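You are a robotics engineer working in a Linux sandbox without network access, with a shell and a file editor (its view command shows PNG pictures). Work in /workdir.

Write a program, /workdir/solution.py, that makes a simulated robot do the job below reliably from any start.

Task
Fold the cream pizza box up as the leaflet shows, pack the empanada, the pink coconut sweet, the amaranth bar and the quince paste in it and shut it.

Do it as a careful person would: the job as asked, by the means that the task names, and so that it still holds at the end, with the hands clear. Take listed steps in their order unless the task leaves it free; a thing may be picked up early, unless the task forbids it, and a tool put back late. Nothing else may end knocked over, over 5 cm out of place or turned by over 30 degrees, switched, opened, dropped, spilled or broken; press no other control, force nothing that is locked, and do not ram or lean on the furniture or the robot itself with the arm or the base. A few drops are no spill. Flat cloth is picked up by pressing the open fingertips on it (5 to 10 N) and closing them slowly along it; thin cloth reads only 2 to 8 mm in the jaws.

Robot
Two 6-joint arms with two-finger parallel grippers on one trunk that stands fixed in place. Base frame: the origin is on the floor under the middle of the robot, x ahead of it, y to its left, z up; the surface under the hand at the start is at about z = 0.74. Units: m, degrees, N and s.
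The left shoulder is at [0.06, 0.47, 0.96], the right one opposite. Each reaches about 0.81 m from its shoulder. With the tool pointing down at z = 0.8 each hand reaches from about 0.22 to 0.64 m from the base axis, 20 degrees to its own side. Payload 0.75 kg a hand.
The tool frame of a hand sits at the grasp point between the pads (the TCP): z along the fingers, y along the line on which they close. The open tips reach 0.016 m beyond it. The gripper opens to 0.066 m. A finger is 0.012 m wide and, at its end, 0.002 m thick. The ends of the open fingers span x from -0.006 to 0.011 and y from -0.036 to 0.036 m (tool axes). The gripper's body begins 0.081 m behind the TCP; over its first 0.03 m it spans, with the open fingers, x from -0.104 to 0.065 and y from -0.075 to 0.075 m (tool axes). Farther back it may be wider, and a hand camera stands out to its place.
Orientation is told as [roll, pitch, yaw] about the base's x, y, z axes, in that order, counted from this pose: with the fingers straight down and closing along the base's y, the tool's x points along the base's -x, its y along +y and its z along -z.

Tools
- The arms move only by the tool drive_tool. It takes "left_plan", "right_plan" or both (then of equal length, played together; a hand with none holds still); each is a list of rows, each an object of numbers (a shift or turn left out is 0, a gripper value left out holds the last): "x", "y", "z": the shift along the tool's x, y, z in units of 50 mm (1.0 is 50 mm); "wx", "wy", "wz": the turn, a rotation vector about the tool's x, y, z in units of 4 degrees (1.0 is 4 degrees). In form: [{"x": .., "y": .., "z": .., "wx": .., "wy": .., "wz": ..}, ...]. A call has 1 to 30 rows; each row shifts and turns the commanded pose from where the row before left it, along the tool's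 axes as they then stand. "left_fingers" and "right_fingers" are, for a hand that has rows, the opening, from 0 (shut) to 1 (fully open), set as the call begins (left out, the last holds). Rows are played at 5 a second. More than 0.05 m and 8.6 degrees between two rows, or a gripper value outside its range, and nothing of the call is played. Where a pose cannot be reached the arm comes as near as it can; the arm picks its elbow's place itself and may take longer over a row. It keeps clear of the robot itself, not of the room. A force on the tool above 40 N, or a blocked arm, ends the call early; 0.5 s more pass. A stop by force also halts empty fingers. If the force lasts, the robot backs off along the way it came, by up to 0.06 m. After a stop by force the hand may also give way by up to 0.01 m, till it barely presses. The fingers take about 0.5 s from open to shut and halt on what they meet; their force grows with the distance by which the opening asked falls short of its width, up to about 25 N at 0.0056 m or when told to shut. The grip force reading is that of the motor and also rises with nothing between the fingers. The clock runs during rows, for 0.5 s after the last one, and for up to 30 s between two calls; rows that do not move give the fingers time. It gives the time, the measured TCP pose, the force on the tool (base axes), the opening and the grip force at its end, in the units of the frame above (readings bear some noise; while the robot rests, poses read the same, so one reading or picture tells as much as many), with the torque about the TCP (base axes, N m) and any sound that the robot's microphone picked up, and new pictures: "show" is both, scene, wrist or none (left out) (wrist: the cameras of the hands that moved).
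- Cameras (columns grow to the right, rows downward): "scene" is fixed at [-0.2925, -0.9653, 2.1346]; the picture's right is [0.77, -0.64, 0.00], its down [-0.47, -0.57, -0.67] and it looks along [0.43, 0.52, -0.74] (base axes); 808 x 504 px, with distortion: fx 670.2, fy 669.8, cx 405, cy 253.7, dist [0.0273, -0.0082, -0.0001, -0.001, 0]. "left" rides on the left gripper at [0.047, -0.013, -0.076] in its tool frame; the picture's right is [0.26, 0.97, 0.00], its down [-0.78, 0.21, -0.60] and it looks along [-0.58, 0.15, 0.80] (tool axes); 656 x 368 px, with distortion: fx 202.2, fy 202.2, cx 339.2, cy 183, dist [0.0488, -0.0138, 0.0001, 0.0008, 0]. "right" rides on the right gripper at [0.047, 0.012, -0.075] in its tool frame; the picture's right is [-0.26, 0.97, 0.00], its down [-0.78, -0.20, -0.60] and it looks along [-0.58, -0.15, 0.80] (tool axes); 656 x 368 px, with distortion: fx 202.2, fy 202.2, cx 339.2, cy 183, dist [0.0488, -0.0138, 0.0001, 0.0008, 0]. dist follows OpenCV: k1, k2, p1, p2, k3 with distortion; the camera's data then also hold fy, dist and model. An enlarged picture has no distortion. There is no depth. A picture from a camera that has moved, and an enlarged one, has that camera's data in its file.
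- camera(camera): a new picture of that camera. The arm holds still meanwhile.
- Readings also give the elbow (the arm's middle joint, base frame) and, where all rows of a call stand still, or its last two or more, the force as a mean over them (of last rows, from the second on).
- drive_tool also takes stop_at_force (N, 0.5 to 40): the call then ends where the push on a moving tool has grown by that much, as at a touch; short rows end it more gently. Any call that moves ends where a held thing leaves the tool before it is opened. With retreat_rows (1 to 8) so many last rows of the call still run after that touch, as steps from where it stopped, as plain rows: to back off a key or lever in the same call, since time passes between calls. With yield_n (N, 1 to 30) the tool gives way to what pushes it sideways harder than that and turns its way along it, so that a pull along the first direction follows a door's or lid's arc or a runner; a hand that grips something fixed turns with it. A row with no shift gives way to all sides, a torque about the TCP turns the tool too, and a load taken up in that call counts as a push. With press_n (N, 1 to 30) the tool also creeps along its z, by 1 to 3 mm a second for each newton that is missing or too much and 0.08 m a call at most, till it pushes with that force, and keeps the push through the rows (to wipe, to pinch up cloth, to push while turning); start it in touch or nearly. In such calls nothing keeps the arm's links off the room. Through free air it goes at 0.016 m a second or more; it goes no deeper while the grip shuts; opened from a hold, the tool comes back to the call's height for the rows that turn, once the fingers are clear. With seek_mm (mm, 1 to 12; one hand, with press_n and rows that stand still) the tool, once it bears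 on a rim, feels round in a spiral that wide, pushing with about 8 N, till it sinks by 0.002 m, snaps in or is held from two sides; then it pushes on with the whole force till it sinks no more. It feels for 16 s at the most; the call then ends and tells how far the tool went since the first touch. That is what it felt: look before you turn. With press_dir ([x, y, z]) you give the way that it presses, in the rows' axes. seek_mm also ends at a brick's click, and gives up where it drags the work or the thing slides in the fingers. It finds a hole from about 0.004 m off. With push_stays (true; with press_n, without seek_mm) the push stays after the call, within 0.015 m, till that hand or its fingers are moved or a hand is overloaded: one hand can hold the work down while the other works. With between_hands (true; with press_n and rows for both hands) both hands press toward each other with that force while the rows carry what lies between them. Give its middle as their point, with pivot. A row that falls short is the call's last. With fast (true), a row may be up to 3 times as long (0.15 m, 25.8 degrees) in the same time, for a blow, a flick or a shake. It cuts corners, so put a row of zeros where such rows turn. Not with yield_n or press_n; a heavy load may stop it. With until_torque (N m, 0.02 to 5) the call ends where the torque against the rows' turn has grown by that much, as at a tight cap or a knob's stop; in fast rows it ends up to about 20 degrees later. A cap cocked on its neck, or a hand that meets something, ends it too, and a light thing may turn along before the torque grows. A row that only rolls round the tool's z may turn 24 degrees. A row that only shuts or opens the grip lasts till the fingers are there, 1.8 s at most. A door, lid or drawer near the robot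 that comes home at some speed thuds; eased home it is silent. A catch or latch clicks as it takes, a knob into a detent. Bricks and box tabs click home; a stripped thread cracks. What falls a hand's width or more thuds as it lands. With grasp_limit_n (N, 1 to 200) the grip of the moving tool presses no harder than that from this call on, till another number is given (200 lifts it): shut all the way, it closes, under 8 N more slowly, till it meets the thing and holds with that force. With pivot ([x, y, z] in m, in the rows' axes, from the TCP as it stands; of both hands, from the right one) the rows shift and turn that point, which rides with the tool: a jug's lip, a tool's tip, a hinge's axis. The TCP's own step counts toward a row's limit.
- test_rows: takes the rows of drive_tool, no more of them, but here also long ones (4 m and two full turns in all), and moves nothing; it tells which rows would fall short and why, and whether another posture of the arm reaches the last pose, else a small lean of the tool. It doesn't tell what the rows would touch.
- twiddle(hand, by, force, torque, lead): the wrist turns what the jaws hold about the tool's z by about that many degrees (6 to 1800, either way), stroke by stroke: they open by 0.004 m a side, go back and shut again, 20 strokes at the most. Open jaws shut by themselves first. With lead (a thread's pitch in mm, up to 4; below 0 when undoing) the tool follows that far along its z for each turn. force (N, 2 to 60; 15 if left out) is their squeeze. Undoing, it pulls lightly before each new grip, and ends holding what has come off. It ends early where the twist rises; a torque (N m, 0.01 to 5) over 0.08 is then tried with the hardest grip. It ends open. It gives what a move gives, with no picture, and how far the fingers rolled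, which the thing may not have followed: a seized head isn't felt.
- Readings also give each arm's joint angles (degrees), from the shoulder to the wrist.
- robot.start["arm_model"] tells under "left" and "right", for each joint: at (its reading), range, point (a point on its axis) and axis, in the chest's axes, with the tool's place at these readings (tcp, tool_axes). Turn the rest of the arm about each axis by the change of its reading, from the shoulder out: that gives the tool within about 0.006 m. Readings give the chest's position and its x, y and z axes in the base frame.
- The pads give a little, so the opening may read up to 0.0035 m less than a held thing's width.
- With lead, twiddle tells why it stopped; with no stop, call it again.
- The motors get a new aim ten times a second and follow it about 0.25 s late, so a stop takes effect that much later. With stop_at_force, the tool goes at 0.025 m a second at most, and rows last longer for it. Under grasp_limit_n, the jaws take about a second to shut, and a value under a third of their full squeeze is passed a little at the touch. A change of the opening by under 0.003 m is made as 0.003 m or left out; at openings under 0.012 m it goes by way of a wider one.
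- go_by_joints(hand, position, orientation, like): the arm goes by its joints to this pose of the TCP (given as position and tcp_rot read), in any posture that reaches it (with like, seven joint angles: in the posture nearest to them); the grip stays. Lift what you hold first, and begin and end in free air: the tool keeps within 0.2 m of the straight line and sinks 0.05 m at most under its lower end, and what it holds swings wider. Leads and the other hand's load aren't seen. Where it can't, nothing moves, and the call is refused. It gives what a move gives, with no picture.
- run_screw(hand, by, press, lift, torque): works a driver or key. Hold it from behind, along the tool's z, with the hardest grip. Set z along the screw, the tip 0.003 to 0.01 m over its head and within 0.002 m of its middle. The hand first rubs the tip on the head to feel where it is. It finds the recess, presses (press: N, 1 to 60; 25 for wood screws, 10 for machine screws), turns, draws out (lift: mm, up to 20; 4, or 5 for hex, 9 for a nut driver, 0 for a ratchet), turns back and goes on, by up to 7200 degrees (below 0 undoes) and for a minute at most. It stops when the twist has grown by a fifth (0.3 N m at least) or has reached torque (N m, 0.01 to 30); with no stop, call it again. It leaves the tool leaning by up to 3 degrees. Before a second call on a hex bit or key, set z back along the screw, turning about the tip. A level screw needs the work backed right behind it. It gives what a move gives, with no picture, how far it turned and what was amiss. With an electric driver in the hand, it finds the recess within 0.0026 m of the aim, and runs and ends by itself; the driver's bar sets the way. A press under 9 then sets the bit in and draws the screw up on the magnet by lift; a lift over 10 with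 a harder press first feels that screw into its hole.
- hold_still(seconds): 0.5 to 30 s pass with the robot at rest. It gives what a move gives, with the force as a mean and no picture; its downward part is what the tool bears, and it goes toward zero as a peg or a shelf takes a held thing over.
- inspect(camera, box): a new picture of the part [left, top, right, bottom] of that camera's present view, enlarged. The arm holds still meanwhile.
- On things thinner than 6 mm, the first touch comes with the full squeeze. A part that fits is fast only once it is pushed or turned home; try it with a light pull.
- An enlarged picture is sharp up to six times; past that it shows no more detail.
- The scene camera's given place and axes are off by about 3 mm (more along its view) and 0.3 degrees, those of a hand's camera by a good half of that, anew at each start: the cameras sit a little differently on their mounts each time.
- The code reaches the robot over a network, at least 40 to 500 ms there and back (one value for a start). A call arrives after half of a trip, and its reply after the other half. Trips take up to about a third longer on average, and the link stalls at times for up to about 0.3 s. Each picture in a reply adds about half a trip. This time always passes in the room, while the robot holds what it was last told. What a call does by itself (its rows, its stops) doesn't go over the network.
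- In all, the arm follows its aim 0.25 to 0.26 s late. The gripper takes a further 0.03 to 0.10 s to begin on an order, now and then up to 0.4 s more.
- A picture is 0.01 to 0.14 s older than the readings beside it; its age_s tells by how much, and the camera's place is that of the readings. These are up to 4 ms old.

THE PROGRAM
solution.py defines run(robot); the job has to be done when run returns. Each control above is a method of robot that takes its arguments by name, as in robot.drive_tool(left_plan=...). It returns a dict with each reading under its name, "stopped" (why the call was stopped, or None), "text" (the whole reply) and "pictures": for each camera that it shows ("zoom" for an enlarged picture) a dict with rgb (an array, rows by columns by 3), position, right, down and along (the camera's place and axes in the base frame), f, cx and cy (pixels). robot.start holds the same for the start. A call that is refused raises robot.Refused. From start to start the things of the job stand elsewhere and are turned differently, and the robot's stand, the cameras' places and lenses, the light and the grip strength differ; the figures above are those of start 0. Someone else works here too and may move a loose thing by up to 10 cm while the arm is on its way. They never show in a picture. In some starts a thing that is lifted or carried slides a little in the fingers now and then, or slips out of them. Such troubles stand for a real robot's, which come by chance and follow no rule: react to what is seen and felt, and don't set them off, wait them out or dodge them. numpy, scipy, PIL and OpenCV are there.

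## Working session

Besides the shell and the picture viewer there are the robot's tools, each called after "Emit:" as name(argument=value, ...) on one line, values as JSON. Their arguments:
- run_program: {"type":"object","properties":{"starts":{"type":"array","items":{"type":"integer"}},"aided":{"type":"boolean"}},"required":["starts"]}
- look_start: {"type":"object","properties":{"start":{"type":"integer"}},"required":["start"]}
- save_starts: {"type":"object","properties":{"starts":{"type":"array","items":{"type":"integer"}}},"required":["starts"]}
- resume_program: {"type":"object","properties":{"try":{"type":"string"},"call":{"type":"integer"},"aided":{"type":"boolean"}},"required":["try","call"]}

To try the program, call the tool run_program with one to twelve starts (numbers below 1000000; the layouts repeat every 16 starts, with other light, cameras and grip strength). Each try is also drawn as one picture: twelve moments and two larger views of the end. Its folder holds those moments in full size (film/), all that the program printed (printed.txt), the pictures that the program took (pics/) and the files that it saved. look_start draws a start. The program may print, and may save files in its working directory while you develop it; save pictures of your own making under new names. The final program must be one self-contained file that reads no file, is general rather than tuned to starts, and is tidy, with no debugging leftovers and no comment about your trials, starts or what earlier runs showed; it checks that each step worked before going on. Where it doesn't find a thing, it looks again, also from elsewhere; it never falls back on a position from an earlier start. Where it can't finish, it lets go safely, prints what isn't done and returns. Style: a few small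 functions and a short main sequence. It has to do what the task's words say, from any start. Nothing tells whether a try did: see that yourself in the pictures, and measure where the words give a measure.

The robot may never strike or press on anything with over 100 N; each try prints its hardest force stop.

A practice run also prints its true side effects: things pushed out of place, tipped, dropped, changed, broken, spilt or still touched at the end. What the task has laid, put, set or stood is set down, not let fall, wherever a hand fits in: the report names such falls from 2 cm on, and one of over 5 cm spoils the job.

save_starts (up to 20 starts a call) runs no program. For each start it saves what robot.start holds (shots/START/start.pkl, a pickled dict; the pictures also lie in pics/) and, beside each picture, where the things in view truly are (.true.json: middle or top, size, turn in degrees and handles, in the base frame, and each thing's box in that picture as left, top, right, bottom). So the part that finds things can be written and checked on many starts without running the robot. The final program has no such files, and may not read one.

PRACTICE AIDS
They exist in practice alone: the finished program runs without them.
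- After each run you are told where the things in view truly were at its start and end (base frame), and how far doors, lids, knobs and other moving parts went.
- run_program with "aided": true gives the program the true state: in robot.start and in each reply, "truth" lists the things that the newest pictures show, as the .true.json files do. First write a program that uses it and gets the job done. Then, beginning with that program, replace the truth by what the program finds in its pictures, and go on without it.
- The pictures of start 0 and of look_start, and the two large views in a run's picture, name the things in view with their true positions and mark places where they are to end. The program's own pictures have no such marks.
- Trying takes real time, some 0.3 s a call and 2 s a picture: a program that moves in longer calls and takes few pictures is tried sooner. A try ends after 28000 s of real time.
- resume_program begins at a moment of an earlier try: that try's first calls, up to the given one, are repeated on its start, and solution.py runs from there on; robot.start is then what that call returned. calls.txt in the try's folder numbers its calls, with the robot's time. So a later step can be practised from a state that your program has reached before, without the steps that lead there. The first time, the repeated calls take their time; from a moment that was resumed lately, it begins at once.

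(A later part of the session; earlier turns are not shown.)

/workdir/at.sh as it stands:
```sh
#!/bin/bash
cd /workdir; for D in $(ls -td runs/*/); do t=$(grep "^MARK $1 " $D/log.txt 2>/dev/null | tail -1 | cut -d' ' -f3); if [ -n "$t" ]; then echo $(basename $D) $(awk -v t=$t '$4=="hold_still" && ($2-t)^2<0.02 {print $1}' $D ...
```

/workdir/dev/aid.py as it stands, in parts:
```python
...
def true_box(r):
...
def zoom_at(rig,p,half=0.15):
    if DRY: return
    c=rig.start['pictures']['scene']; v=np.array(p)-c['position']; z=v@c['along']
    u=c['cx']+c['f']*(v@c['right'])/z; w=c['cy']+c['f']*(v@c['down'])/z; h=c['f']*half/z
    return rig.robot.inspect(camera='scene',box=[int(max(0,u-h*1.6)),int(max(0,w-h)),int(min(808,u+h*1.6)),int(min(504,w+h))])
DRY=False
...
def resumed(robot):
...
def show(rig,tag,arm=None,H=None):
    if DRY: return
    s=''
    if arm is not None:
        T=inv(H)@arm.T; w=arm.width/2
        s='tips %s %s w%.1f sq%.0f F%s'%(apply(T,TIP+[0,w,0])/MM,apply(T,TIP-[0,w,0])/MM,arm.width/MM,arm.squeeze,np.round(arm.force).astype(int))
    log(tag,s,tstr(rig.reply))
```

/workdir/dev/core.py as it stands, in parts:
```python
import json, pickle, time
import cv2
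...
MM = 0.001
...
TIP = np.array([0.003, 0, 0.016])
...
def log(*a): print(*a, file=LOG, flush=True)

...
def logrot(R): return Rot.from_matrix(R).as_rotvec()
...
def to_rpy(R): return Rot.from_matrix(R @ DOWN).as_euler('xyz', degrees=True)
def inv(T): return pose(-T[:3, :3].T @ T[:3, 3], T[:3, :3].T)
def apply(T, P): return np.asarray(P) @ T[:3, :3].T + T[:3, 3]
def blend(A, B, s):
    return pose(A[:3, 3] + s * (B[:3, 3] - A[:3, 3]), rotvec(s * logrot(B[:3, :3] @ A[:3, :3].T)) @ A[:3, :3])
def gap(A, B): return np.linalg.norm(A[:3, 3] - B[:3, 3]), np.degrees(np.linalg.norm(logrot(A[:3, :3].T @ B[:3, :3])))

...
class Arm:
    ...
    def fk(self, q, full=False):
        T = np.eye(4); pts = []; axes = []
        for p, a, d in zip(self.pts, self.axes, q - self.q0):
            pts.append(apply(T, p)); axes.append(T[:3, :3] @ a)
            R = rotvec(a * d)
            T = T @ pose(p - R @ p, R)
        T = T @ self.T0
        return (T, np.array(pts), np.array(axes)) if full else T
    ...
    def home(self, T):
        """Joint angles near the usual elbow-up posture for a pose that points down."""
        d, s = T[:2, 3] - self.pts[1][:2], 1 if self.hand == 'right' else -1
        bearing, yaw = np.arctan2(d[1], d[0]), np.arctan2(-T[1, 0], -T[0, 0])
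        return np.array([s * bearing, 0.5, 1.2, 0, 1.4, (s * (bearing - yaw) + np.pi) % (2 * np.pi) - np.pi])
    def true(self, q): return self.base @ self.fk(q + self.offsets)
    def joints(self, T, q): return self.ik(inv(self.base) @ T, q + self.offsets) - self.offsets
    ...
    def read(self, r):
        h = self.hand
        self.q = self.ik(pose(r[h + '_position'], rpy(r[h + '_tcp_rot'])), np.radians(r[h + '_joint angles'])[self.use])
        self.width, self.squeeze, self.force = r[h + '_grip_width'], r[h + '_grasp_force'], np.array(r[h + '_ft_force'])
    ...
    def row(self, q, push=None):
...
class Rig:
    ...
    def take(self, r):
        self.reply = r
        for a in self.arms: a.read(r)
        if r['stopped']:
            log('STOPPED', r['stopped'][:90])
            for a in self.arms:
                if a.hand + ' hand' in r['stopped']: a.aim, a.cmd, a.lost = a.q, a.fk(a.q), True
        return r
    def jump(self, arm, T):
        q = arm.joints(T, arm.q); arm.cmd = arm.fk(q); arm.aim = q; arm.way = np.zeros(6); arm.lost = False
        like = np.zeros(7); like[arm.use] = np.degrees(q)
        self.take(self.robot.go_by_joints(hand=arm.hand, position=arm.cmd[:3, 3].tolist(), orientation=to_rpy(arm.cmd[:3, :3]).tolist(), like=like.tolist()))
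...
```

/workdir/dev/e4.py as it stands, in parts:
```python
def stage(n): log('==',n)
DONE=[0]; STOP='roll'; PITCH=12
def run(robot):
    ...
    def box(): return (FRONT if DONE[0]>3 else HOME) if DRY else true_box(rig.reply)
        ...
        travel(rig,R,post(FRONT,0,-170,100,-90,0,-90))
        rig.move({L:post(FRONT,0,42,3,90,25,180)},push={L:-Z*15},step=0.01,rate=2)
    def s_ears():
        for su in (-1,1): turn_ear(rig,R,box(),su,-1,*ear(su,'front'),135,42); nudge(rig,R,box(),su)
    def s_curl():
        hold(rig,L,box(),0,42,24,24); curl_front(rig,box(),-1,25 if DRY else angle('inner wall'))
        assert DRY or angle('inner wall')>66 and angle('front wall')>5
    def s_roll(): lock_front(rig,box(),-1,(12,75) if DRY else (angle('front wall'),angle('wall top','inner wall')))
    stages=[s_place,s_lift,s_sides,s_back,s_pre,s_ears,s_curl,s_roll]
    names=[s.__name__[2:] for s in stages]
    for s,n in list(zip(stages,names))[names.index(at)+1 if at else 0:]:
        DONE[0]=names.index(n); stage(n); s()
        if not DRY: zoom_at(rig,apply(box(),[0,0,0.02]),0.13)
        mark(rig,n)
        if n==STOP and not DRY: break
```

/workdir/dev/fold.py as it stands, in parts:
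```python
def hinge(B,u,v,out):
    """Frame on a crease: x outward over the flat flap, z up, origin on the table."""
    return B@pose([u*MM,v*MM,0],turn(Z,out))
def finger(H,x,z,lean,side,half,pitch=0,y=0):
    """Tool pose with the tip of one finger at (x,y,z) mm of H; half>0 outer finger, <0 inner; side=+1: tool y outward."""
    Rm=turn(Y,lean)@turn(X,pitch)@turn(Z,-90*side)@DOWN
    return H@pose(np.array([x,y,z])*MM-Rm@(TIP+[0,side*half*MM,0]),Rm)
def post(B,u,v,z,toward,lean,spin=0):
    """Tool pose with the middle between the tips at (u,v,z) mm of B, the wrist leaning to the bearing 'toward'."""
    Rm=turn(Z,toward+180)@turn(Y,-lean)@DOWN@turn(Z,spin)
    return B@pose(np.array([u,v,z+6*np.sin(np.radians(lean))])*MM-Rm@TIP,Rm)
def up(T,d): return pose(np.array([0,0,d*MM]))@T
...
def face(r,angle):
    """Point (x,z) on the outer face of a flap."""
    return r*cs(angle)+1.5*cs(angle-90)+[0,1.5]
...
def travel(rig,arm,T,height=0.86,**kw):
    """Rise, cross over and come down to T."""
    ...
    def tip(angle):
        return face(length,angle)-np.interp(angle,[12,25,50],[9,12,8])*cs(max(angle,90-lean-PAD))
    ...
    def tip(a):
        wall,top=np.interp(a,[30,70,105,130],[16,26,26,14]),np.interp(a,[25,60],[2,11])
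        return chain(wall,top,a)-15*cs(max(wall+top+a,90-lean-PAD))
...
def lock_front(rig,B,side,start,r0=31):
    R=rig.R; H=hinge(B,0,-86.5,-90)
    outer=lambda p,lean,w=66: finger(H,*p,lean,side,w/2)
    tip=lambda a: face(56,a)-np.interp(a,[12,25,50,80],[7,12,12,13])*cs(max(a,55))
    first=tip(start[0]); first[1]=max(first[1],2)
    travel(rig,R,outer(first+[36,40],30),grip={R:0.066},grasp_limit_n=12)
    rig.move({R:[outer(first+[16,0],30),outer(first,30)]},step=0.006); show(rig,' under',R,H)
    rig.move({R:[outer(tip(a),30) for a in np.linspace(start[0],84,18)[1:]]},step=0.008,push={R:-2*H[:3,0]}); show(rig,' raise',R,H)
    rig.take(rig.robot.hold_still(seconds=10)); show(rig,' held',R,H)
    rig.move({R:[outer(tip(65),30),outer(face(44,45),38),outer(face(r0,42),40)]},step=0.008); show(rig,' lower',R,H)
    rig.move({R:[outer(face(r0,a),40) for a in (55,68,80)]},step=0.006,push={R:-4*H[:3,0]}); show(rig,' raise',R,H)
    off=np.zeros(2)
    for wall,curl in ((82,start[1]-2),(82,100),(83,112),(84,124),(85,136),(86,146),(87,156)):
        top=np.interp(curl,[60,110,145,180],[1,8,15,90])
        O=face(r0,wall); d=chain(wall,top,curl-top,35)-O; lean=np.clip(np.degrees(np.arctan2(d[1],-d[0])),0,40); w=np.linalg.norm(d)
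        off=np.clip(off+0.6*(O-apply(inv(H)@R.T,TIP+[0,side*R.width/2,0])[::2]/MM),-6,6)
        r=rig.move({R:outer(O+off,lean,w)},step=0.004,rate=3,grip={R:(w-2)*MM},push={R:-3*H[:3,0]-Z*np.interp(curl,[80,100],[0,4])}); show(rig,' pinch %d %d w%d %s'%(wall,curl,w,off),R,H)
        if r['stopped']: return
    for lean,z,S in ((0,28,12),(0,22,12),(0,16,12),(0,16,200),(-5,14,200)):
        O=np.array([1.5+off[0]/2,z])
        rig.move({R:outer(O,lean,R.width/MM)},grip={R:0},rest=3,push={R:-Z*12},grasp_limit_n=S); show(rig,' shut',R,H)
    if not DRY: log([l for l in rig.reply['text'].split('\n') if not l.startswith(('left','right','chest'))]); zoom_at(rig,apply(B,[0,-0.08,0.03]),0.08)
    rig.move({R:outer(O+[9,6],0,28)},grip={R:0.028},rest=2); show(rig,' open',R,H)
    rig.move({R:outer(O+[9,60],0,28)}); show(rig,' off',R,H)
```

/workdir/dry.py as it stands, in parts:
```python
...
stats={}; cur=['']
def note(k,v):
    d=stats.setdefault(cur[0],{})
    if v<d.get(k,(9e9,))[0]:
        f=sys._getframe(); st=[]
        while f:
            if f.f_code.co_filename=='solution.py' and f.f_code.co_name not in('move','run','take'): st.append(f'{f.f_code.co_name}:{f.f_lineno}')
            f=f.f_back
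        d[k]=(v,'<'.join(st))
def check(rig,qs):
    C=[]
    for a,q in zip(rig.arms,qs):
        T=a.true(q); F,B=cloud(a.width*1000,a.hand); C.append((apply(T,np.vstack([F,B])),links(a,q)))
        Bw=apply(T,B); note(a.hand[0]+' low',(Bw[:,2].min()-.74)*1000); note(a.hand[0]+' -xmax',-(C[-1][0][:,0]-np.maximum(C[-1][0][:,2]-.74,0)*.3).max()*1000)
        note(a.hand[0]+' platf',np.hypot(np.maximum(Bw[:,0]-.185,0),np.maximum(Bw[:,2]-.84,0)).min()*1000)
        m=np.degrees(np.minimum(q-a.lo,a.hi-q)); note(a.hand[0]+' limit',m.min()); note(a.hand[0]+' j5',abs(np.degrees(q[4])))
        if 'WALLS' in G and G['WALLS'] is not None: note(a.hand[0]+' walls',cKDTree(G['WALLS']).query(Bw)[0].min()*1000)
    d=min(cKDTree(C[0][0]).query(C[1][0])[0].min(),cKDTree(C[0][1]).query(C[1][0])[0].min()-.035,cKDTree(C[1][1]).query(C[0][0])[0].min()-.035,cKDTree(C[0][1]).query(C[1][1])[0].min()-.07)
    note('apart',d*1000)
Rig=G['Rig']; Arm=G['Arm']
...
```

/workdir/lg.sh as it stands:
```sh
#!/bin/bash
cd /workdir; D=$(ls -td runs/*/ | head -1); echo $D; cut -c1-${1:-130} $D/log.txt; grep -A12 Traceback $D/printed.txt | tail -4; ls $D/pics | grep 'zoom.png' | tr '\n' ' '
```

```bash
cd /workdir && python3 - <<'E'
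s=open('/workdir/dev/core.py').read()
i=s.index('    def jump(self')
s=s[:i]+'''    def command(self, arm, T, q):
        """Set the commanded pose outright."""
        like = np.zeros(7); like[arm.use] = np.degrees(q)
        return self.take(self.robot.go_by_joints(hand=arm.hand, position=T[:3, 3].tolist(), orientation=to_rpy(T[:3, :3]).tolist(), like=like.tolist()))
    def jump(self, arm, T):
        q = arm.joints(T, arm.q); arm.cmd = arm.fk(q); arm.aim = q; arm.way = np.zeros(6); arm.lost = False
        self.command(arm, arm.cmd, q)
    def move(self, paths, step=0.025, rate=6, grip={}, push={}, rest=0, **kw):
        """paths: arm -> list of true poses (equal lengths), passed one after the other."""
        (a, path), = paths.items()
        last, rows, cmds = a.true(a.aim), [], []
        for goal in path if isinstance(path, list) else [path]:
            n = max(1, int(np.ceil(max(np.array(gap(last, goal)) / [step, rate]) - 1e-6)))
            for i in range(n):
                T = blend(last, goal, (i + 1) / n)
                q = a.joints(T, a.aim)
                if gap(a.true(q), T)[0] > 1e-3: raise RuntimeError(f'{a.hand} out of reach {T[:3,3]*1000} {np.degrees(q)}')
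                rows.append(a.row(q, push.get(a))); cmds.append(a.cmd)
            last = goal
        rows += [{}] * rest; cmds += [a.cmd] * rest
        if a in grip: kw[a.hand + '_fingers'] = float(np.clip(grip[a] / 0.066, 0, 1))
        while rows:
            r = self.take(self.robot.drive_tool(**{a.hand + '_plan': rows[:30]}, **kw))
            done = 30
            if r['stopped'] and 'left the tool' in r['stopped']:
                done = min(int(re.search(r'row (\\d+)', r['stopped'])[1]) if 'row' in r['stopped'] else 30, len(rows))
                r = self.command(a, cmds[done - 1], a.q)
            elif r['stopped']:
                a.aim, a.cmd, a.lost = a.q, a.fk(a.q), True
                break
            rows, cmds = rows[done:], cmds[done:]
            if 'heard' in r['text'] or 'sound' in r['text']: log('SOUND',[l for l in r['text'].split('\\n') if 'heard' in l or 'sound' in l])
            if 'short' in r['text']: log('SHORT', r['text'].split('\\n')[-1][:300])
        return r
'''
s=s.replace('''            log('STOPPED', r['stopped'][:90])
            for a in self.arms:
                if a.hand + ' hand' in r['stopped']: a.aim, a.cmd, a.lost = a.q, a.fk(a.q), True
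''','''            log('STOPPED', r['stopped'][:90])
''').replace('import json, pickle, time','import json, pickle, re, time')
open('/workdir/dev/core.py','w').write(s)
s=open('/workdir/dev/fold.py').read()
s=s.replace("step=0.008,push={R:-2*H[:3,0]}); show(rig,' raise',R,H)","step=0.008,push={R:-0.7*H[:3,0]}); show(rig,' raise',R,H)").replace("step=0.006,push={R:-4*H[:3,0]}); show(rig,' raise',R,H)","step=0.006,push={R:-1*H[:3,0]}); show(rig,' raise',R,H)").replace("push={R:-3*H[:3,0]-Z*np.interp(curl,[80,100],[0,4])}","push={R:-Z*np.interp(curl,[80,100],[0,4])}")
open('/workdir/dev/fold.py','w').write(s)
E
./mk.sh core.py aid.py cal.py fold.py e4.py && python3 dry.py 2>&1| tail -1|cut -c1-200
```

```text
14:31:24
roll       apart=24 lock_front:344<s_roll:391
```

Emit:
resume_program(try="040_start1", call=176, aided=true)

```text
start 1: the program ran to its end; ended at 419 s after 13 calls; force stops 0; side effects: sweet box inner is still touched; picture: runs/042_start1/film.png
truly, at the start (base frame, m): cream pizza box middle [0.428, 0.063, 0.741], turned 1.0 degrees; empanada middle [0.444, -0.359, 0.759], turned -163.0 degrees; cream pizza box inside top [0.428, 0.065, 0.743], turned 1.0 degrees; pink coconut sweet middle [0.413, -0.279, 0.759], turned 107.0 degrees; amaranth bar middle [0.512, -0.249, 0.758], turned -167.0 degrees; quince paste middle [0.542, -0.328, 0.758], turned -159.0 degrees; cream pizza box left side middle [0.322, 0.062, 0.741], turned to 0.0 degrees (shut 90.0, open 0.0); sweets board middle [0.478, -0.303, 0.744], turned 107.0 degrees; cream pizza box left front ear middle [0.323, -0.05, 0.741], turned to -0.0 degrees (shut 90.0, open 0.0); cream pizza box front wall middle [0.429, -0.048, 0.741], turned to -0.0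 degrees (shut 90.0, open 0.0); cream pizza box wall top middle [0.429, -0.076, 0.741], turned to -0.0 degrees (shut 90.0, open 0.0); cream pizza box left back ear middle [0.321, 0.173, 0.741], turned to 0.0 degrees (shut 90.0, open 0.0); cream pizza box back wall middle [0.427, 0.175, 0.741], turned to -0.0 degrees (shut 90.0, open 0.0); cream pizza box inner wall middle [0.43, -0.103, 0.741], turned to 0.0 degrees (shut 90.0, open 0.0); cream pizza box right side middle [0.534, 0.065, 0.741], turned to 0.0 degrees (shut 90.0, open 0.0); cream pizza box right front ear middle [0.535, -0.048, 0.741], turned to -0.0 degrees (shut 90.0, open 0.0)
truly, at the end (base frame, m): cream pizza box middle [0.392, 0.052, 0.741], turned 1.0 degrees; empanada middle [0.444, -0.359, 0.759], turned -163.0 degrees; cream pizza box inside top [0.392, 0.054, 0.743], turned 1.0 degrees; pink coconut sweet middle [0.413, -0.279, 0.759], turned 107.0 degrees; amaranth bar middle [0.512, -0.249, 0.758], turned -167.0 degrees; quince paste middle [0.542, -0.328, 0.758], turned -159.0 degrees; cream pizza box wall top middle [0.394, -0.039, 0.794], turned to 1.7 degrees (shut 90.0, open 0.0); cream pizza box inner wall middle [0.393, -0.015, 0.794], turned to 101.9 degrees (shut 90.0, open 0.0); cream pizza box front wall middle [0.394, -0.037, 0.766], turned to 84.6 degrees (shut 90.0, open 0.0); cream pizza box right front ear middle [0.45, -0.03, 0.77], turned to 88.4 degrees (shut 90.0, open 0.0); cream pizza box back wall middle [0.389, 0.164, 0.741], turned to -0.0 degrees (shut 90.0, open 0.0); cream pizza box left front ear middle [0.337, -0.033, 0.77], turned to 88.4 degrees (shut 90.0, open 0.0); cream pizza box right back ear middle [0.45, 0.148, 0.77], turned to 66.7 degrees (shut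 90.0, open 0.0); cream pizza box left back ear middle [0.328, 0.146, 0.77], turned to 63.4 degrees (shut 90.0, open 0.0); cream pizza box left side middle [0.306, 0.05, 0.766], turned to 80.8 degrees (shut 90.0, open 0.0); cream pizza box right side middle [0.477, 0.054, 0.766], turned to 80.8 degrees (shut 90.0, open 0.0)
truly, parts that move: cream pizza box left side turns from 90 (shut) to 0 (open) degrees: 0 at the start, 0 to 84.6 on the way, 80.8 at the end; cream pizza box left front ear turns from 90 (shut) to 0 (open) degrees: -0 at the start, -0 to 93.3 on the way, 88.4 at the end; cream pizza box front wall turns from 90 (shut) to 0 (open) degrees: -0 at the start, -0 to 89.8 on the way, 84.6 at the end; cream pizza box wall top turns from 90 (shut) to 0 (open) degrees: -0 at the start, -0 to 1.7 on the way, 1.7 at the end; cream pizza box left back ear turns from 90 (shut) to 0 (open) degrees: 0 at the start, 0 to 63.4 on the way, 63.4 at the end; cream pizza box back wall turns from 90 (shut) to 0 (open) degrees: -0 at the start, -0 to -0 on the way, -0 at the end; cream pizza box inner wall turns from 90 (shut) to 0 (open) degrees: 0 at the start, 0 to 101.9 on the way, 101.9 at the end; cream pizza box right side turns from 90 (shut) to 0 (open) degrees: 0 at the start, 0 to 83 on the way, 80.8 at the end
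```

```bash
cd /workdir && ./lg.sh 160
```

```text
runs/042_start1/
== roll
 under tips [-4.3 -1.2 36.6] [53.  -1.2  3.9] w66.0 sq0 F[-9 -9  4] box(391,48,741|1 t0) 
 raise tips [-50.7   1.4  80.7] [ 6.3  1.5 47.5] w66.0 sq0 F[ -8 -12   0] box(391,48,741|1 t0) SL80 SR80 FL89 FR89 FW86 
 held tips [-52.7   1.6  81.6] [ 4.3  1.7 48.3] w66.0 sq0 F[-3 -6  1] box(391,48,741|1 t0) FW89 
 lower tips [-27.    0.2  65.7] [23.6  0.5 23.3] w66.0 sq0 F[-5 -5  4] box(391,48,741|1 t0) FL79 FR80 FW51 
 raise tips [-45.    0.8  79.8] [ 5.2  1.  36.9] w66.0 sq0 F[ -8 -11   1] box(391,48,741|1 t0) SL79 FL89 FR89 FW87 
 pinch 82 88 w46 [ 0.4 -2.9] tips [-30.3   4.5  67.1] [ 3.1  4.6 38.4] w44.0 sq0 F[ 1 -1  5] box(391,48,741|1 t0) SR78 FW90 
 pinch 82 100 w42 [ 2. -6.] tips [-26.5   4.5  59. ] [ 5.4  4.5 34.5] w40.2 sq0 F[ -9 -10   6] box(391,48,741|1 t0) FW86 IW93 
STOPPED stopped in row 4 (right hand): the held thing left the tool; the commanded pose is now the
STOPPED stopped (right hand): the held thing left the tool; the commanded pose is now the measured
 pinch 83 112 w37 [ 1.9 -6. ] tips [-27.7   5.5  54.5] [ 4.4  5.3 37.3] w36.4 sq0 F[ 0 -2  1] box(392,49,741|1 t0) SL80 SR81 IW101 
MARK roll 419.1 box(392,52,741|1 t0) SL81 SR81 FL88 FR88 BL63 BR67 FW85 WT2 IW102 BW0 
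232_zoom.png 
```

```bash
cd /workdir && python3 - <<'E'
s=open('/workdir/dev/core.py').read()
s=s.replace("""        return self.take(self.robot.go_by_joints(hand=arm.hand, position=T[:3, 3].tolist(), orientation=to_rpy(T[:3, :3]).tolist(), like=like.tolist()))
""","""        for _ in range(4):
            r = self.take(self.robot.go_by_joints(hand=arm.hand, position=T[:3, 3].tolist(), orientation=to_rpy(T[:3, :3]).tolist(), like=like.tolist()))
            if 'left the tool' not in (r['stopped'] or ''): break
        return r
""")
open('/workdir/dev/core.py','w').write(s)
s=open('/workdir/dev/fold.py').read()
i=s.index("    off=np.zeros(2)\n    for wall,curl in ((82,start[1]-2)"); j=s.index("    for lean,z,S in")
s=s[:i]+'''    off=np.zeros(2); O=face(r0,83)
    for lean,S in ((38,6),(32,7),(26,7),(20,8),(14,9),(8,10),(3,12),(-2,12)):
        off=np.clip(off+0.5*(O-apply(inv(H)@R.T,TIP+[0,side*R.width/2,0])[::2]/MM),-6,6)
        w=min(R.width/MM-4,42)
        r=rig.move({R:outer(O+off,lean,w)},step=0.004,rate=2,grip={R:0},grasp_limit_n=S,push={R:-Z*3},rest=2); show(rig,' pinch %d %s'%(lean,off),R,H)
        if r['stopped']: return
'''+s[j:]
open('/workdir/dev/fold.py','w').write(s)
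E
./mk.sh core.py aid.py cal.py fold.py e4.py && python3 dry.py 2>&1| tail -1|cut -c1-200
```

```text
14:33:26
roll       apart=25 lock_front:346<s_roll:393
```

Emit:
resume_program(try="040_start1", call=176, aided=true)

```text
start 1: the program ran to its end; ended at 438 s after 25 calls; force stops 0; side effects: sweet box is still touched; picture: runs/043_start1/film.png
truly, at the start (base frame, m): cream pizza box middle [0.428, 0.063, 0.741], turned 1.0 degrees; empanada middle [0.444, -0.359, 0.759], turned -163.0 degrees; cream pizza box inside top [0.428, 0.065, 0.743], turned 1.0 degrees; pink coconut sweet middle [0.413, -0.279, 0.759], turned 107.0 degrees; amaranth bar middle [0.512, -0.249, 0.758], turned -167.0 degrees; quince paste middle [0.542, -0.328, 0.758], turned -159.0 degrees; cream pizza box left side middle [0.322, 0.062, 0.741], turned to 0.0 degrees (shut 90.0, open 0.0); sweets board middle [0.478, -0.303, 0.744], turned 107.0 degrees; cream pizza box left front ear middle [0.323, -0.05, 0.741], turned to -0.0 degrees (shut 90.0, open 0.0); cream pizza box front wall middle [0.429, -0.048, 0.741], turned to -0.0 degrees (shut 90.0, open 0.0); cream pizza box wall top middle [0.429, -0.076, 0.741], turned to -0.0 degrees (shut 90.0, open 0.0); cream pizza box left back ear middle [0.321, 0.173, 0.741], turned to 0.0 degrees (shut 90.0, open 0.0); cream pizza box back wall middle [0.427, 0.175, 0.741], turned to -0.0 degrees (shut 90.0, open 0.0); cream pizza box inner wall middle [0.43, -0.103, 0.741], turned to 0.0 degrees (shut 90.0, open 0.0); cream pizza box right side middle [0.534, 0.065, 0.741], turned to 0.0 degrees (shut 90.0, open 0.0); cream pizza box right front ear middle [0.535, -0.048, 0.741], turned to -0.0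 degrees (shut 90.0, open 0.0)
truly, at the end (base frame, m): cream pizza box middle [0.391, 0.048, 0.741], turned 1.0 degrees; empanada middle [0.444, -0.359, 0.759], turned -163.0 degrees; cream pizza box inside top [0.391, 0.05, 0.743], turned 1.0 degrees; pink coconut sweet middle [0.413, -0.279, 0.759], turned 107.0 degrees; amaranth bar middle [0.512, -0.249, 0.758], turned -167.0 degrees; quince paste middle [0.542, -0.328, 0.758], turned -159.0 degrees; cream pizza box inner wall middle [0.392, -0.047, 0.792], turned to 88.1 degrees (shut 90.0, open 0.0); cream pizza box wall top middle [0.393, -0.07, 0.784], turned to 26.4 degrees (shut 90.0, open 0.0); cream pizza box back wall middle [0.389, 0.159, 0.742], turned to 0.0 degrees (shut 90.0, open 0.0); cream pizza box front wall middle [0.392, -0.054, 0.761], turned to 51.9 degrees (shut 90.0, open 0.0); cream pizza box right back ear middle [0.448, 0.143, 0.768], turned to 66.7 degrees (shut 90.0, open 0.0); cream pizza box left back ear middle [0.33, 0.143, 0.768], turned to 63.4 degrees (shut 90.0, open 0.0); cream pizza box right front ear middle [0.447, -0.038, 0.769], turned to 83.0 degrees (shut 90.0, open 0.0); cream pizza box left front ear middle [0.337, -0.04, 0.769], turned to 83.1 degrees (shut 90.0, open 0.0); cream pizza box left side middle [0.307, 0.047, 0.766], turned to 84.6 degrees (shut 90.0, open 0.0); cream pizza box right side middle [0.475, 0.049, 0.766], turned to 84.4 degrees (shut 90.0, open 0.0)
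truly, parts that move: cream pizza box left side turns from 90 (shut) to 0 (open) degrees: 0 at the start, 0 to 87.7 on the way, 84.6 at the end; cream pizza box left front ear turns from 90 (shut) to 0 (open) degrees: -0 at the start, -0 to 99.2 on the way, 83.1 at the end; cream pizza box front wall turns from 90 (shut) to 0 (open) degrees: -0 at the start, -0 to 91.5 on the way, 51.9 at the end; cream pizza box wall top turns from 90 (shut) to 0 (open) degrees: -0 at the start, -0 to 58.4 on the way, 26.4 at the end; cream pizza box left back ear turns from 90 (shut) to 0 (open) degrees: 0 at the start, 0 to 63.4 on the way, 63.4 at the end; cream pizza box back wall turns from 90 (shut) to 0 (open) degrees: -0 at the start, -0 to -0 on the way, 0 at the end; cream pizza box inner wall turns from 90 (shut) to 0 (open) degrees: 0 at the start, 0 to 127 on the way, 88.1 at the end; cream pizza box right side turns from 90 (shut) to 0 (open) degrees: 0 at the start, 0 to 87.6 on the way, 84.4 at the end
```

```bash
cd /workdir && ./lg.sh 160 | tail -n +7
```

```text
 raise tips [-44.7   2.1  80.1] [ 5.4  2.2 37.2] w66.0 sq0 F[ -8 -11   1] box(391,48,741|1 t0) SL79 FL89 FR89 FW86 
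 pinch 38 [-0.1 -2.6] tips [-27.2   3.8  59.9] [ 7.6  3.4 32.7] w44.2 sq4 F[-6 -4  5] box(391,48,741|1 t0) FW82 IW95 
 pinch 32 [-1.2 -2.8] tips [-30.1   3.6  56.2] [ 5.1  3.3 34. ] w41.6 sq6 F[-7 -9  5] box(391,48,741|1 t0) FL92 FR93 FW86 IW97 
 pinch 26 [-1.2 -3.8] tips [-32.4   3.5  53.9] [ 3.5  3.4 35.8] w40.2 sq6 F[ -9 -12   6] box(391,48,741|1 t0) SL81 FL96 FR97 FW89 
 pinch 20 [-0.3 -5.7] tips [-34.1   3.6  51. ] [ 2.1  3.6 37. ] w38.8 sq7 F[-4 -6  8] box(391,48,741|1 t0) SR82 FL99 FR100 FW92 IW100 
 pinch 14 [ 1.3 -6. ] tips [-25.    3.5  41.5] [ 2.9  3.4 34.3] w28.8 sq8 F[ -6 -10   5] box(391,48,741|1 t0) SL83 FL90 FR90 WT5 IW119 
 pinch 8 [ 2.5 -6. ] tips [-22.8   3.3  39.4] [ 3.1  3.2 35.3] w26.2 sq9 F[-5 -7  2] box(391,48,741|1 t0) SR84 FW90 WT10 
 pinch 3 [ 3.6 -6. ] tips [-20.7   3.   37.8] [ 3.2  3.  35.9] w24.0 sq10 F[0 0 4] box(391,48,741|1 t0) WT12 IW122 
 pinch -2 [ 4.6 -6. ] tips [-18.4   2.5  36.3] [ 3.6  2.4 36.5] w22.0 sq10 F[-6 -8  4] box(391,48,741|1 t0) SL85 WT15 IW126 
 shut tips [-16.7   2.5  34.7] [ 3.1  2.4 34.4] w19.8 sq9 F[14 17 11] box(391,48,741|1 t0) SR86 WT19 
 shut tips [-15.1   2.5  32.8] [ 3.1  2.4 32.5] w18.2 sq10 F[ -8 -14  18] box(391,48,741|1 t0) WT26 
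 shut tips [-13.3   3.2  29.6] [ 3.1  3.1 29.5] w16.4 sq10 F[-3 -5 22] box(391,48,741|1 t0) WT34 
 shut tips [-7.3  2.8 26.3] [ 3.1  2.7 26.2] w10.4 sq20 F[ 4  2 11] box(391,48,741|1 t0) SL87 WT49 IW124 
 shut tips [-5.2  2.9 24.7] [ 3.6  2.8 25.4] w8.8 sq15 F[ -9 -16  18] box(391,48,741|1 t0) SR88 WT58 IW121 
['time: 433.8']
 open tips [-15.7  -2.7  21.9] [12.3 -2.5 22. ] w28.0 sq1 F[11 18 -5] box(391,48,741|1 t0) WT39 
 off tips [-14.2   0.1  74.7] [13.4  0.2 74.6] w27.6 sq0 F[ 0 -1 -7] box(391,48,741|1 t0) SL85 SR84 FL83 FR83 FW52 WT26 IW88 
MARK roll 438.2 box(391,48,741|1 t0) SL85 SR84 FL83 FR83 BL63 BR67 FW52 WT26 IW88 BW0 
242_zoom.png 245_zoom.png 
```

View /workdir/runs/043_start1/pics/242_zoom.png

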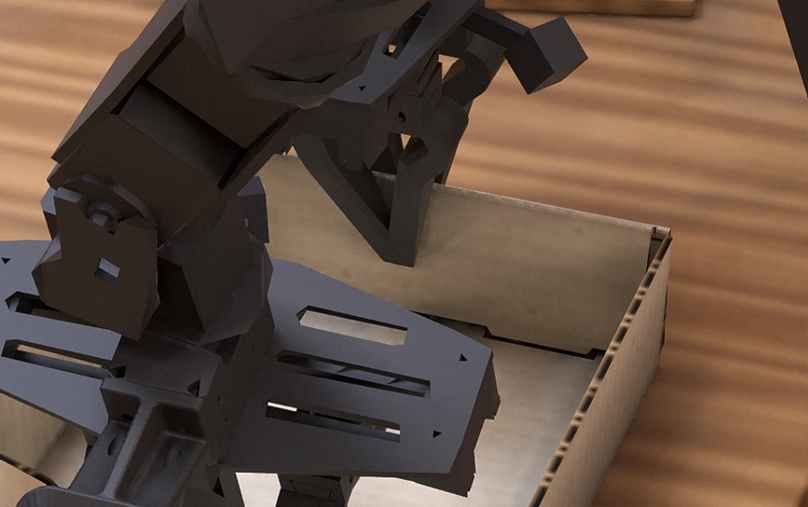

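```bash
cd /workdir && python3 - <<'E'
s=open('/workdir/dev/fold.py').read()
i=s.index("    for lean,z,S in")
s=s[:i]+'''    for lean,z,S in ((0,24,12),(0,18,12),(0,16,200),(-4,14,200)):
        O=np.array([1.5+off[0]/2,z])
        rig.move({R:outer(O,lean,R.width/MM)},grip={R:0},rest=3,push={R:-Z*12},grasp_limit_n=S); show(rig,' shut',R,H)
def press_front(rig,B):
    L,R=rig.arms; H=hinge(B,0,-86.5,-90)
    at=lambda z: post(B,-55,-82,z-2,180,18,PSPIN)
    rig.move({L:up(L.true(L.aim),70)})
    travel(rig,L,at(68),height=0.84,grip={L:0})
    rig.move({L:at(55)},step=0.004); show(rig,' top',L,H)
    for F in (12,20,26,31):
        r=rig.move({L:at(52)},push={L:-Z*F},rest=2); show(rig,' press %d'%F,L,H)
        if F==12: rig.move({R:R.true(R.aim)},grip={R:0},grasp_limit_n=10,push={R:-Z*14},rest=2); show(rig,' ease',R,H)
        if r['stopped']: break
    if not DRY: log([l for l in rig.reply['text'].split('\\n') if not l.startswith(('left','right','chest'))]); zoom_at(rig,apply(B,[0,-0.08,0.03]),0.08)
    rig.move({L:[at(75),post(B,-55,0,110,180,18,PSPIN)]}); show(rig,' up',L,H)
    T=R.T
    rig.move({R:T},grip={R:0.028},rest=2); show(rig,' open',R,H)
    rig.move({R:up(T,60)}); show(rig,' off',R,H)
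PSPIN=90
'''
s=s.replace("outer=lambda p,lean,w=66: finger(H,*p,lean,side,w/2)","y=0; outer=lambda p,lean,w=66: finger(H,*p,lean,side,w/2,0,y)")
s=s.replace("""    rig.move({R:[outer(tip(65),30),outer(face(44,45),38),outer(face(r0,42),40)]},step=0.008)""","""    rig.move({R:[outer(tip(65),30),outer(face(44,42),38)]},step=0.008); y=48
    rig.move({R:[outer(face(44,42),38),outer(face(r0,42),40)]},step=0.008)""")
open('/workdir/dev/fold.py','w').write(s)
s=open('/workdir/dev/e4.py').read()
s=s.replace("    stages=[","    def s_press(): press_front(rig,box())\n    stages=[").replace("s_roll]","s_roll,s_press]").replace("STOP='roll'","STOP='press'")
open('/workdir/dev/e4.py','w').write(s)
E
./mk.sh core.py aid.py cal.py fold.py e4.py && python3 dry.py 2>&1| tail -2|cut -c1-200; sed -i 's/^PSPIN=90/PSPIN=-90/' dev/fold.py; ./mk.sh core.py aid.py cal.py fold.py e4.py && python3 dry.py 2>&1| tail -2|cut -c1-200
```

```text
14:37:37
roll       apart=27 lock_front:347<s_roll:407
press      apart=-31 travel:226<press_front:352<s_press:408
14:37:42
roll       apart=27 lock_front:347<s_roll:407
press      apart=-6 travel:226<press_front:352<s_press:408
```

```bash
cd /workdir && python3 - <<'E'
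s=open('dry.py').read()
s=s.replace("""    d=min(cKDTree(C[0][0]).query(C[1][0])[0].min(),cKDTree(C[0][1]).query(C[1][0])[0].min()-.035,cKDTree(C[1][1]).query(C[0][0])[0].min()-.035,cKDTree(C[0][1]).query(C[1][1])[0].min()-.07)
    note('apart',d*1000)""","""    for n,i,j,m in (('hh',0,0,0),('lh',1,0,.035),('hl',0,1,.035),('ll',1,1,.07)):
        d,k=cKDTree(C[0][i]).query(C[1][j]); b=d.argmin(); note(n+' apart',(d[b]-m)*1000,' L%s R%s'%tuple(np.round(apply(G['inv'](a.true(q)),P)*1000).astype(int) for a,q,P in zip(rig.arms,qs,(C[0][i][k[b]],C[1][j][b]))))""")
s=s.replace("def note(k,v):","def note(k,v,x=''):").replace("d[k]=(v,'<'.join(st))","d[k]=(v,'<'.join(st[:2])+x)")
open('dry.py','w').write(s)
E
python3 dry.py 2>&1| tail -1|cut -c1-400
```

```text
press      hh apart=5 travel:226<press_front:352 L[ 18 -76 -84] R[  28   30 -155]; hl apart=-6 travel:226<press_front:352 L[ 18 -76 -72] R[   5    7 -152]
```

```bash
cd /workdir && sed -i 's/post(B,-55,-82,z-2,180,18,PSPIN)/post(B,-64,-82,z-2,180,24,PSPIN)/; s/post(B,-55,0,110,180,18,PSPIN)/post(B,-64,0,110,180,24,PSPIN)/; s/y=48$/y=52/' dev/fold.py; ./mk.sh core.py aid.py cal.py fold.py e4.py && python3 dry.py 2>&1| tail -2|cut -c1-400
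```

```text
14:38:15
roll       hh apart=27 lock_front:347<s_roll:407 L[ 66 -35 -72] R[ 18  76 -85]
press      l limit=0 press_front:355<s_press:408; hh apart=14 travel:226<press_front:352 L[ 18 -76 -72] R[  28   30 -136]; hl apart=10 travel:226<press_front:352 L[ 18 -76 -72] R[   5    7 -152]
```

```bash
cd /workdir && sed -i "s/note(a.hand\[0\]+' limit',m.min())/note(a.hand[0]+' limit',m.min(),' q%s'%np.degrees(q).astype(int))/" dry.py; python3 dry.py 2>&1| tail -1|cut -c1-100
```

```text
press      l limit=0 press_front:355<s_press:408 q[ 70  46  69 -24  58 174]; hh apart=14 travel:226<
```

```bash
cd /workdir && for sp in -78 -102; do sed -i "s/^PSPIN=.*/PSPIN=$sp/" dev/fold.py; ./mk.sh core.py aid.py cal.py fold.py e4.py && python3 dry.py 2>&1| tail -1|cut -c1-300; done
```

```text
14:38:40
press      hh apart=10 travel:226<press_front:352 L[ 18 -76 -72] R[  28   30 -146]; hl apart=7 travel:226<press_front:352 L[ 18 -76 -72] R[   5    7 -152]
14:38:45
press      l limit=-1 travel:226<press_front:352 q[ 70  43  67 -23  61 175]; hh apart=15 travel:226<press_front:352 L[ 26 -26 -50] R[  66   34 -112]; hl apart=11 travel:226<press_front:352 L[ 18 -76 -72] R[   5    7 -152]
```

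```bash
cd /workdir && sed -i "s/^PSPIN=.*/PSPIN=-82/" dev/fold.py; ./mk.sh core.py aid.py cal.py fold.py e4.py
```

```text
14:38:58
```

Emit:
resume_program(try="040_start1", call=176, aided=true)

```text
start 1: the program ran to its end; ended at 457 s after 37 calls; force stops 0; side effects: sweet box front is still touched; sweet box inner is still touched; picture: runs/044_start1/film.png
truly, at the start (base frame, m): cream pizza box middle [0.428, 0.063, 0.741], turned 1.0 degrees; empanada middle [0.444, -0.359, 0.759], turned -163.0 degrees; cream pizza box inside top [0.428, 0.065, 0.743], turned 1.0 degrees; pink coconut sweet middle [0.413, -0.279, 0.759], turned 107.0 degrees; amaranth bar middle [0.512, -0.249, 0.758], turned -167.0 degrees; quince paste middle [0.542, -0.328, 0.758], turned -159.0 degrees; cream pizza box left side middle [0.322, 0.062, 0.741], turned to 0.0 degrees (shut 90.0, open 0.0); sweets board middle [0.478, -0.303, 0.744], turned 107.0 degrees; cream pizza box left front ear middle [0.323, -0.05, 0.741], turned to -0.0 degrees (shut 90.0, open 0.0); cream pizza box front wall middle [0.429, -0.048, 0.741], turned to -0.0 degrees (shut 90.0, open 0.0); cream pizza box wall top middle [0.429, -0.076, 0.741], turned to -0.0 degrees (shut 90.0, open 0.0); cream pizza box left back ear middle [0.321, 0.173, 0.741], turned to 0.0 degrees (shut 90.0, open 0.0); cream pizza box back wall middle [0.427, 0.175, 0.741], turned to -0.0 degrees (shut 90.0, open 0.0); cream pizza box inner wall middle [0.43, -0.103, 0.741], turned to 0.0 degrees (shut 90.0, open 0.0); cream pizza box right side middle [0.534, 0.065, 0.741], turned to 0.0 degrees (shut 90.0, open 0.0); cream pizza box right front ear middle [0.535, -0.048, 0.741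], turned to -0.0 degrees (shut 90.0, open 0.0)
truly, at the end (base frame, m): cream pizza box middle [0.394, 0.036, 0.791], turned 2.0 degrees; empanada middle [0.444, -0.359, 0.759], turned -163.0 degrees; cream pizza box inside top [0.394, 0.038, 0.793], turned 2.0 degrees; pink coconut sweet middle [0.413, -0.279, 0.759], turned 107.0 degrees; amaranth bar middle [0.512, -0.249, 0.758], turned -167.0 degrees; quince paste middle [0.542, -0.328, 0.758], turned -159.0 degrees; cream pizza box inner wall middle [0.391, -0.031, 0.834], turned to 115.1 degrees (shut 90.0, open 0.0); cream pizza box front wall middle [0.392, -0.046, 0.829], turned to 89.0 degrees (shut 90.0, open 0.0); cream pizza box wall top middle [0.389, -0.04, 0.855], turned to 40.2 degrees (shut 90.0, open 0.0); cream pizza box left back ear middle [0.333, 0.133, 0.795], turned to 63.4 degrees (shut 90.0, open 0.0); cream pizza box right side middle [0.473, 0.042, 0.826], turned to 87.7 degrees (shut 90.0, open 0.0); cream pizza box back wall middle [0.393, 0.146, 0.775], turned to 1.1 degrees (shut 90.0, open 0.0); cream pizza box right back ear middle [0.447, 0.135, 0.809], turned to 66.7 degrees (shut 90.0, open 0.0); cream pizza box left front ear middle [0.339, -0.044, 0.823], turned to 89.5 degrees (shut 90.0, open 0.0); cream pizza box left side middle [0.31, 0.038, 0.805], turned to 87.7 degrees (shut 90.0, open 0.0); cream pizza box lid middle [0.392, 0.252, 0.763], turned to 1.2 degrees (shut 90.0, open 0.0)
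truly, parts that move: cream pizza box left side turns from 90 (shut) to 0 (open) degrees: 0 at the start, 0 to 87.9 on the way, 87.7 at the end; cream pizza box left front ear turns from 90 (shut) to 0 (open) degrees: -0 at the start, -0 to 95 on the way, 89.5 at the end; cream pizza box front wall turns from 90 (shut) to 0 (open) degrees: -0 at the start, -0 to 90.6 on the way, 89 at the end; cream pizza box wall top turns from 90 (shut) to 0 (open) degrees: -0 at the start, -0 to 60.3 on the way, 40.2 at the end; cream pizza box left back ear turns from 90 (shut) to 0 (open) degrees: 0 at the start, 0 to 63.4 on the way, 63.4 at the end; cream pizza box back wall turns from 90 (shut) to 0 (open) degrees: -0 at the start, -0 to 1.1 on the way, 1.1 at the end; cream pizza box inner wall turns from 90 (shut) to 0 (open) degrees: 0 at the start, 0 to 127.2 on the way, 115.1 at the end; cream pizza box right side turns from 90 (shut) to 0 (open) degrees: 0 at the start, 0 to 87.9 on the way, 87.7 at the end
```

```bash
cd /workdir && ./lg.sh 160 | tail -n +6
```

```text
 lower tips [-24.8  51.8  63.5] [25.9 51.9 21.3] w66.0 sq0 F[-9 -8  4] box(391,48,741|1 t0) FL80 FR80 FW51 
 raise tips [-44.1  53.   80.2] [ 6.  53.  37.3] w66.0 sq0 F[ -9 -12   1] box(391,48,741|1 t0) FL88 FR88 FW85 
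 pinch 38 [-0.4 -2.6] tips [-26.5  54.1  59.4] [ 6.6 54.1 33.2] w42.2 sq6 F[5 1 4] box(391,48,741|1 t0) FW83 IW95 
 pinch 32 [-1.1 -3.2] tips [-28.1  54.3  55.8] [ 5.  54.2 34.8] w39.2 sq6 F[ -9 -10   5] box(391,48,741|1 t0) FL92 FR92 FW86 IW98 
 pinch 26 [-0.9 -4.5] tips [-29.8  54.2  53.5] [ 3.6 54.2 36.7] w37.4 sq6 F[-8 -9  5] box(391,48,741|1 t0) FL95 FR95 FW89 IW99 
 pinch 20 [-0.1 -6. ] tips [-23.2  54.6  45.4] [ 2.7 54.6 35.8] w27.6 sq3 F[ -9 -10   7] box(391,48,741|1 t0) SL83 SR83 FL90 FR90 FW90 IW116 
 pinch 14 [ 1.2 -6. ] tips [-21.3  54.5  43.5] [ 3.  54.5 36.9] w25.2 sq8 F[-10 -11   4] box(391,48,741|1 t0) WT7 IW118 
 pinch 8 [ 2.3 -6. ] tips [-19.6  54.4  41.9] [ 3.1 54.3 38.1] w23.0 sq9 F[-8 -8  4] box(391,48,741|1 t0) WT9 IW121 
 pinch 3 [ 3.4 -6. ] tips [-18.   54.2  40.5] [ 3.3 54.1 38.9] w21.4 sq10 F[-10 -10   5] box(391,48,741|1 t0) SL85 SR85 WT12 IW123 
 pinch -2 [ 4.4 -6. ] tips [-16.   53.5  39.3] [ 3.6 53.6 39.4] w19.6 sq10 F[-11 -12   4] box(391,48,741|1 t0) IW126 
 shut tips [-15.4  53.9  37.7] [ 3.2 53.9 37.6] w18.6 sq11 F[ 4  4 20] box(391,48,741|1 t0) WT17 
 shut tips [-14.7  54.5  33.8] [ 3.1 54.5 33.7] w17.8 sq10 F[ 5  4 24] box(391,48,741|1 t0) SL86 SR86 WT25 
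 shut tips [-11.3  54.6  30.6] [ 3.1 54.6 30.5] w14.4 sq20 F[ 3  1 21] box(391,48,741|1 t0) WT37 
 shut tips [-8.  54.8 28.1] [ 3.4 54.7 28.8] w11.4 sq14 F[-15 -21  21] box(391,48,741|1 t0) WT49 IW123 
MARK roll 438.6 box(391,48,741|1 t0) SL88 SR88 FL90 FR90 BL63 BR67 FW91 WT57 IW122 BW0 
== press
SHORT chest axes: [[1.0, 0.0, 0.0004], [0.0, 1.0, 0.0001], [-0.0004, -0.0001, 1.0]]
 top tips [-72.5 -39.5  63.6] [-72.5 -39.5  63.6] w0.0 sq0 F[-1  4  4] box(391,49,741|1 t0) WT59 IW120 
 press 12 tips [-72.8 -44.7  53.2] [-72.8 -44.7  53.2] w0.0 sq0 F[0 1 3] box(391,49,741|1 t0) 
 ease tips [-6.  55.3 20.5] [ 3.1 55.3 21.1] w9.2 sq10 F[ -8 -14  16] box(391,49,741|1 t0) 
 press 20 tips [-76.9 -51.9  40.9] [-76.9 -51.9  40.9] w0.0 sq0 F[ 2 -2  4] box(391,49,741|1 t0) 
 press 26 tips [-79.9 -58.7  32.2] [-79.9 -58.7  32.2] w0.0 sq0 F[ 3 -2  5] box(391,49,741|1 t0) 
 press 31 tips [-82.5 -65.   24.2] [-82.5 -65.   24.2] w0.0 sq0 F[ 2 -2  4] box(391,49,741|1 t0) 
['time: 450.7']
 up tips [-162.7  -13.3   99.7] [-162.7  -13.3   99.7] w0.0 sq0 F[ 10 -10  -2] box(391,49,741|1 t0) 
 open tips [-12.5  51.6  13.8] [15.2 51.3 15.9] w27.8 sq0 F[ 5  6 -6] box(392,38,745|0 t2) WT40 IW116 
 off tips [-14.5  52.7  75.7] [13.4 52.5 77.7] w28.0 sq1 F[-2 -1 -6] box(394,36,790|2 t11) FW89 
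MARK press 457.1 box(394,36,791|2 t11) SL88 SR88 FL90 FR90 BL63 BR67 FW89 WT40 IW115 BW1 
242_zoom.png 253_zoom.png 258_zoom.png 
```

```bash
cd /workdir && cat > dev/e7.py <<'E'
def run(robot):
    rig,at,more=resumed(robot); L,R=rig.arms
    B=true_box(rig.reply)
    rig.move({L:up(L.true(L.aim),70)})
    def test(T):
        q=L.joints(T,L.home(T)); D=inv(L.cmd)@L.fk(q)
        row=dict(zip(('x','y','z','wx','wy','wz'),np.r_[D[:3,3]/0.05,np.degrees(logrot(D[:3,:3]))/4].tolist()))
        return robot.test_rows(left_plan=[row])['text'].replace('\n',' | ')[:260]
    for u,toward,lean,spin in ((-64,180,24,-82),(-70,180,35,-82),(-70,180,42,-82),(-70,180,25,180),(-70,180,35,180),(-70,180,35,0),(-70,180,25,0),(-70,150,35,180),(-70,150,35,0),(-70,135,40,-90),(-70,120,40,180),(-70,120,40,0)):
        log(u,toward,lean,spin,test(post(B,u,-82,54,toward,lean,spin)))
E
./mk.sh core.py aid.py cal.py fold.py e7.py; ./at.sh roll
```

```text
14:41:49
044_start1 198
```

Emit:
resume_program(try="044_start1", call=198, aided=true)

```text
start 1: the program ran to its end; ended at 442 s after 13 calls; force stops 0; side effects: sweet box front is still touched; sweet box inner is still touched; picture: runs/045_start1/film.png
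truly, at the start (base frame, m): cream pizza box middle [0.428, 0.063, 0.741], turned 1.0 degrees; empanada middle [0.444, -0.359, 0.759], turned -163.0 degrees; cream pizza box inside top [0.428, 0.065, 0.743], turned 1.0 degrees; pink coconut sweet middle [0.413, -0.279, 0.759], turned 107.0 degrees; amaranth bar middle [0.512, -0.249, 0.758], turned -167.0 degrees; quince paste middle [0.542, -0.328, 0.758], turned -159.0 degrees; cream pizza box left side middle [0.322, 0.062, 0.741], turned to 0.0 degrees (shut 90.0, open 0.0); sweets board middle [0.478, -0.303, 0.744], turned 107.0 degrees; cream pizza box left front ear middle [0.323, -0.05, 0.741], turned to -0.0 degrees (shut 90.0, open 0.0); cream pizza box front wall middle [0.429, -0.048, 0.741], turned to -0.0 degrees (shut 90.0, open 0.0); cream pizza box wall top middle [0.429, -0.076, 0.741], turned to -0.0 degrees (shut 90.0, open 0.0); cream pizza box left back ear middle [0.321, 0.173, 0.741], turned to 0.0 degrees (shut 90.0, open 0.0); cream pizza box back wall middle [0.427, 0.175, 0.741], turned to -0.0 degrees (shut 90.0, open 0.0); cream pizza box inner wall middle [0.43, -0.103, 0.741], turned to 0.0 degrees (shut 90.0, open 0.0); cream pizza box right side middle [0.534, 0.065, 0.741], turned to 0.0 degrees (shut 90.0, open 0.0); cream pizza box right front ear middle [0.535, -0.048, 0.741], turned to -0.0 degrees (shut 90.0, open 0.0)
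truly, at the end (base frame, m): cream pizza box middle [0.391, 0.049, 0.741], turned 1.0 degrees; empanada middle [0.444, -0.359, 0.759], turned -163.0 degrees; cream pizza box inside top [0.391, 0.05, 0.743], turned 1.0 degrees; pink coconut sweet middle [0.413, -0.279, 0.759], turned 107.0 degrees; amaranth bar middle [0.512, -0.249, 0.758], turned -167.0 degrees; quince paste middle [0.542, -0.328, 0.758], turned -159.0 degrees; cream pizza box wall top middle [0.392, -0.034, 0.792], turned to 59.3 degrees (shut 90.0, open 0.0); cream pizza box inner wall middle [0.392, -0.032, 0.77], turned to 120.1 degrees (shut 90.0, open 0.0); cream pizza box front wall middle [0.393, -0.038, 0.766], turned to 90.5 degrees (shut 90.0, open 0.0); cream pizza box right side middle [0.473, 0.05, 0.766], turned to 87.8 degrees (shut 90.0, open 0.0); cream pizza box right back ear middle [0.447, 0.144, 0.767], turned to 66.7 degrees (shut 90.0, open 0.0); cream pizza box left back ear middle [0.331, 0.143, 0.767], turned to 63.4 degrees (shut 90.0, open 0.0); cream pizza box back wall middle [0.389, 0.16, 0.742], turned to 0.0 degrees (shut 90.0, open 0.0); cream pizza box left side middle [0.309, 0.047, 0.766], turned to 87.8 degrees (shut 90.0, open 0.0); cream pizza box lid middle [0.387, 0.266, 0.742], turned to -0.0 degrees (shut 90.0, open 0.0); cream pizza box right lid wing middle [0.483, 0.271, 0.742], turned to 0.0 degrees (shut 90.0, open 0.0)
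truly, parts that move: cream pizza box left side turns from 90 (shut) to 0 (open) degrees: 0 at the start, 0 to 87.8 on the way, 87.8 at the end; cream pizza box left front ear turns from 90 (shut) to 0 (open) degrees: -0 at the start, -0 to 95 on the way, 90 at the end; cream pizza box front wall turns from 90 (shut) to 0 (open) degrees: -0 at the start, -0 to 90.6 on the way, 90.5 at the end; cream pizza box wall top turns from 90 (shut) to 0 (open) degrees: -0 at the start, -0 to 59.3 on the way, 59.3 at the end; cream pizza box left back ear turns from 90 (shut) to 0 (open) degrees: 0 at the start, 0 to 63.4 on the way, 63.4 at the end; cream pizza box back wall turns from 90 (shut) to 0 (open) degrees: -0 at the start, -0 to -0 on the way, 0 at the end; cream pizza box inner wall turns from 90 (shut) to 0 (open) degrees: 0 at the start, 0 to 127.2 on the way, 120.1 at the end; cream pizza box right side turns from 90 (shut) to 0 (open) degrees: 0 at the start, 0 to 87.8 on the way, 87.8 at the end
```

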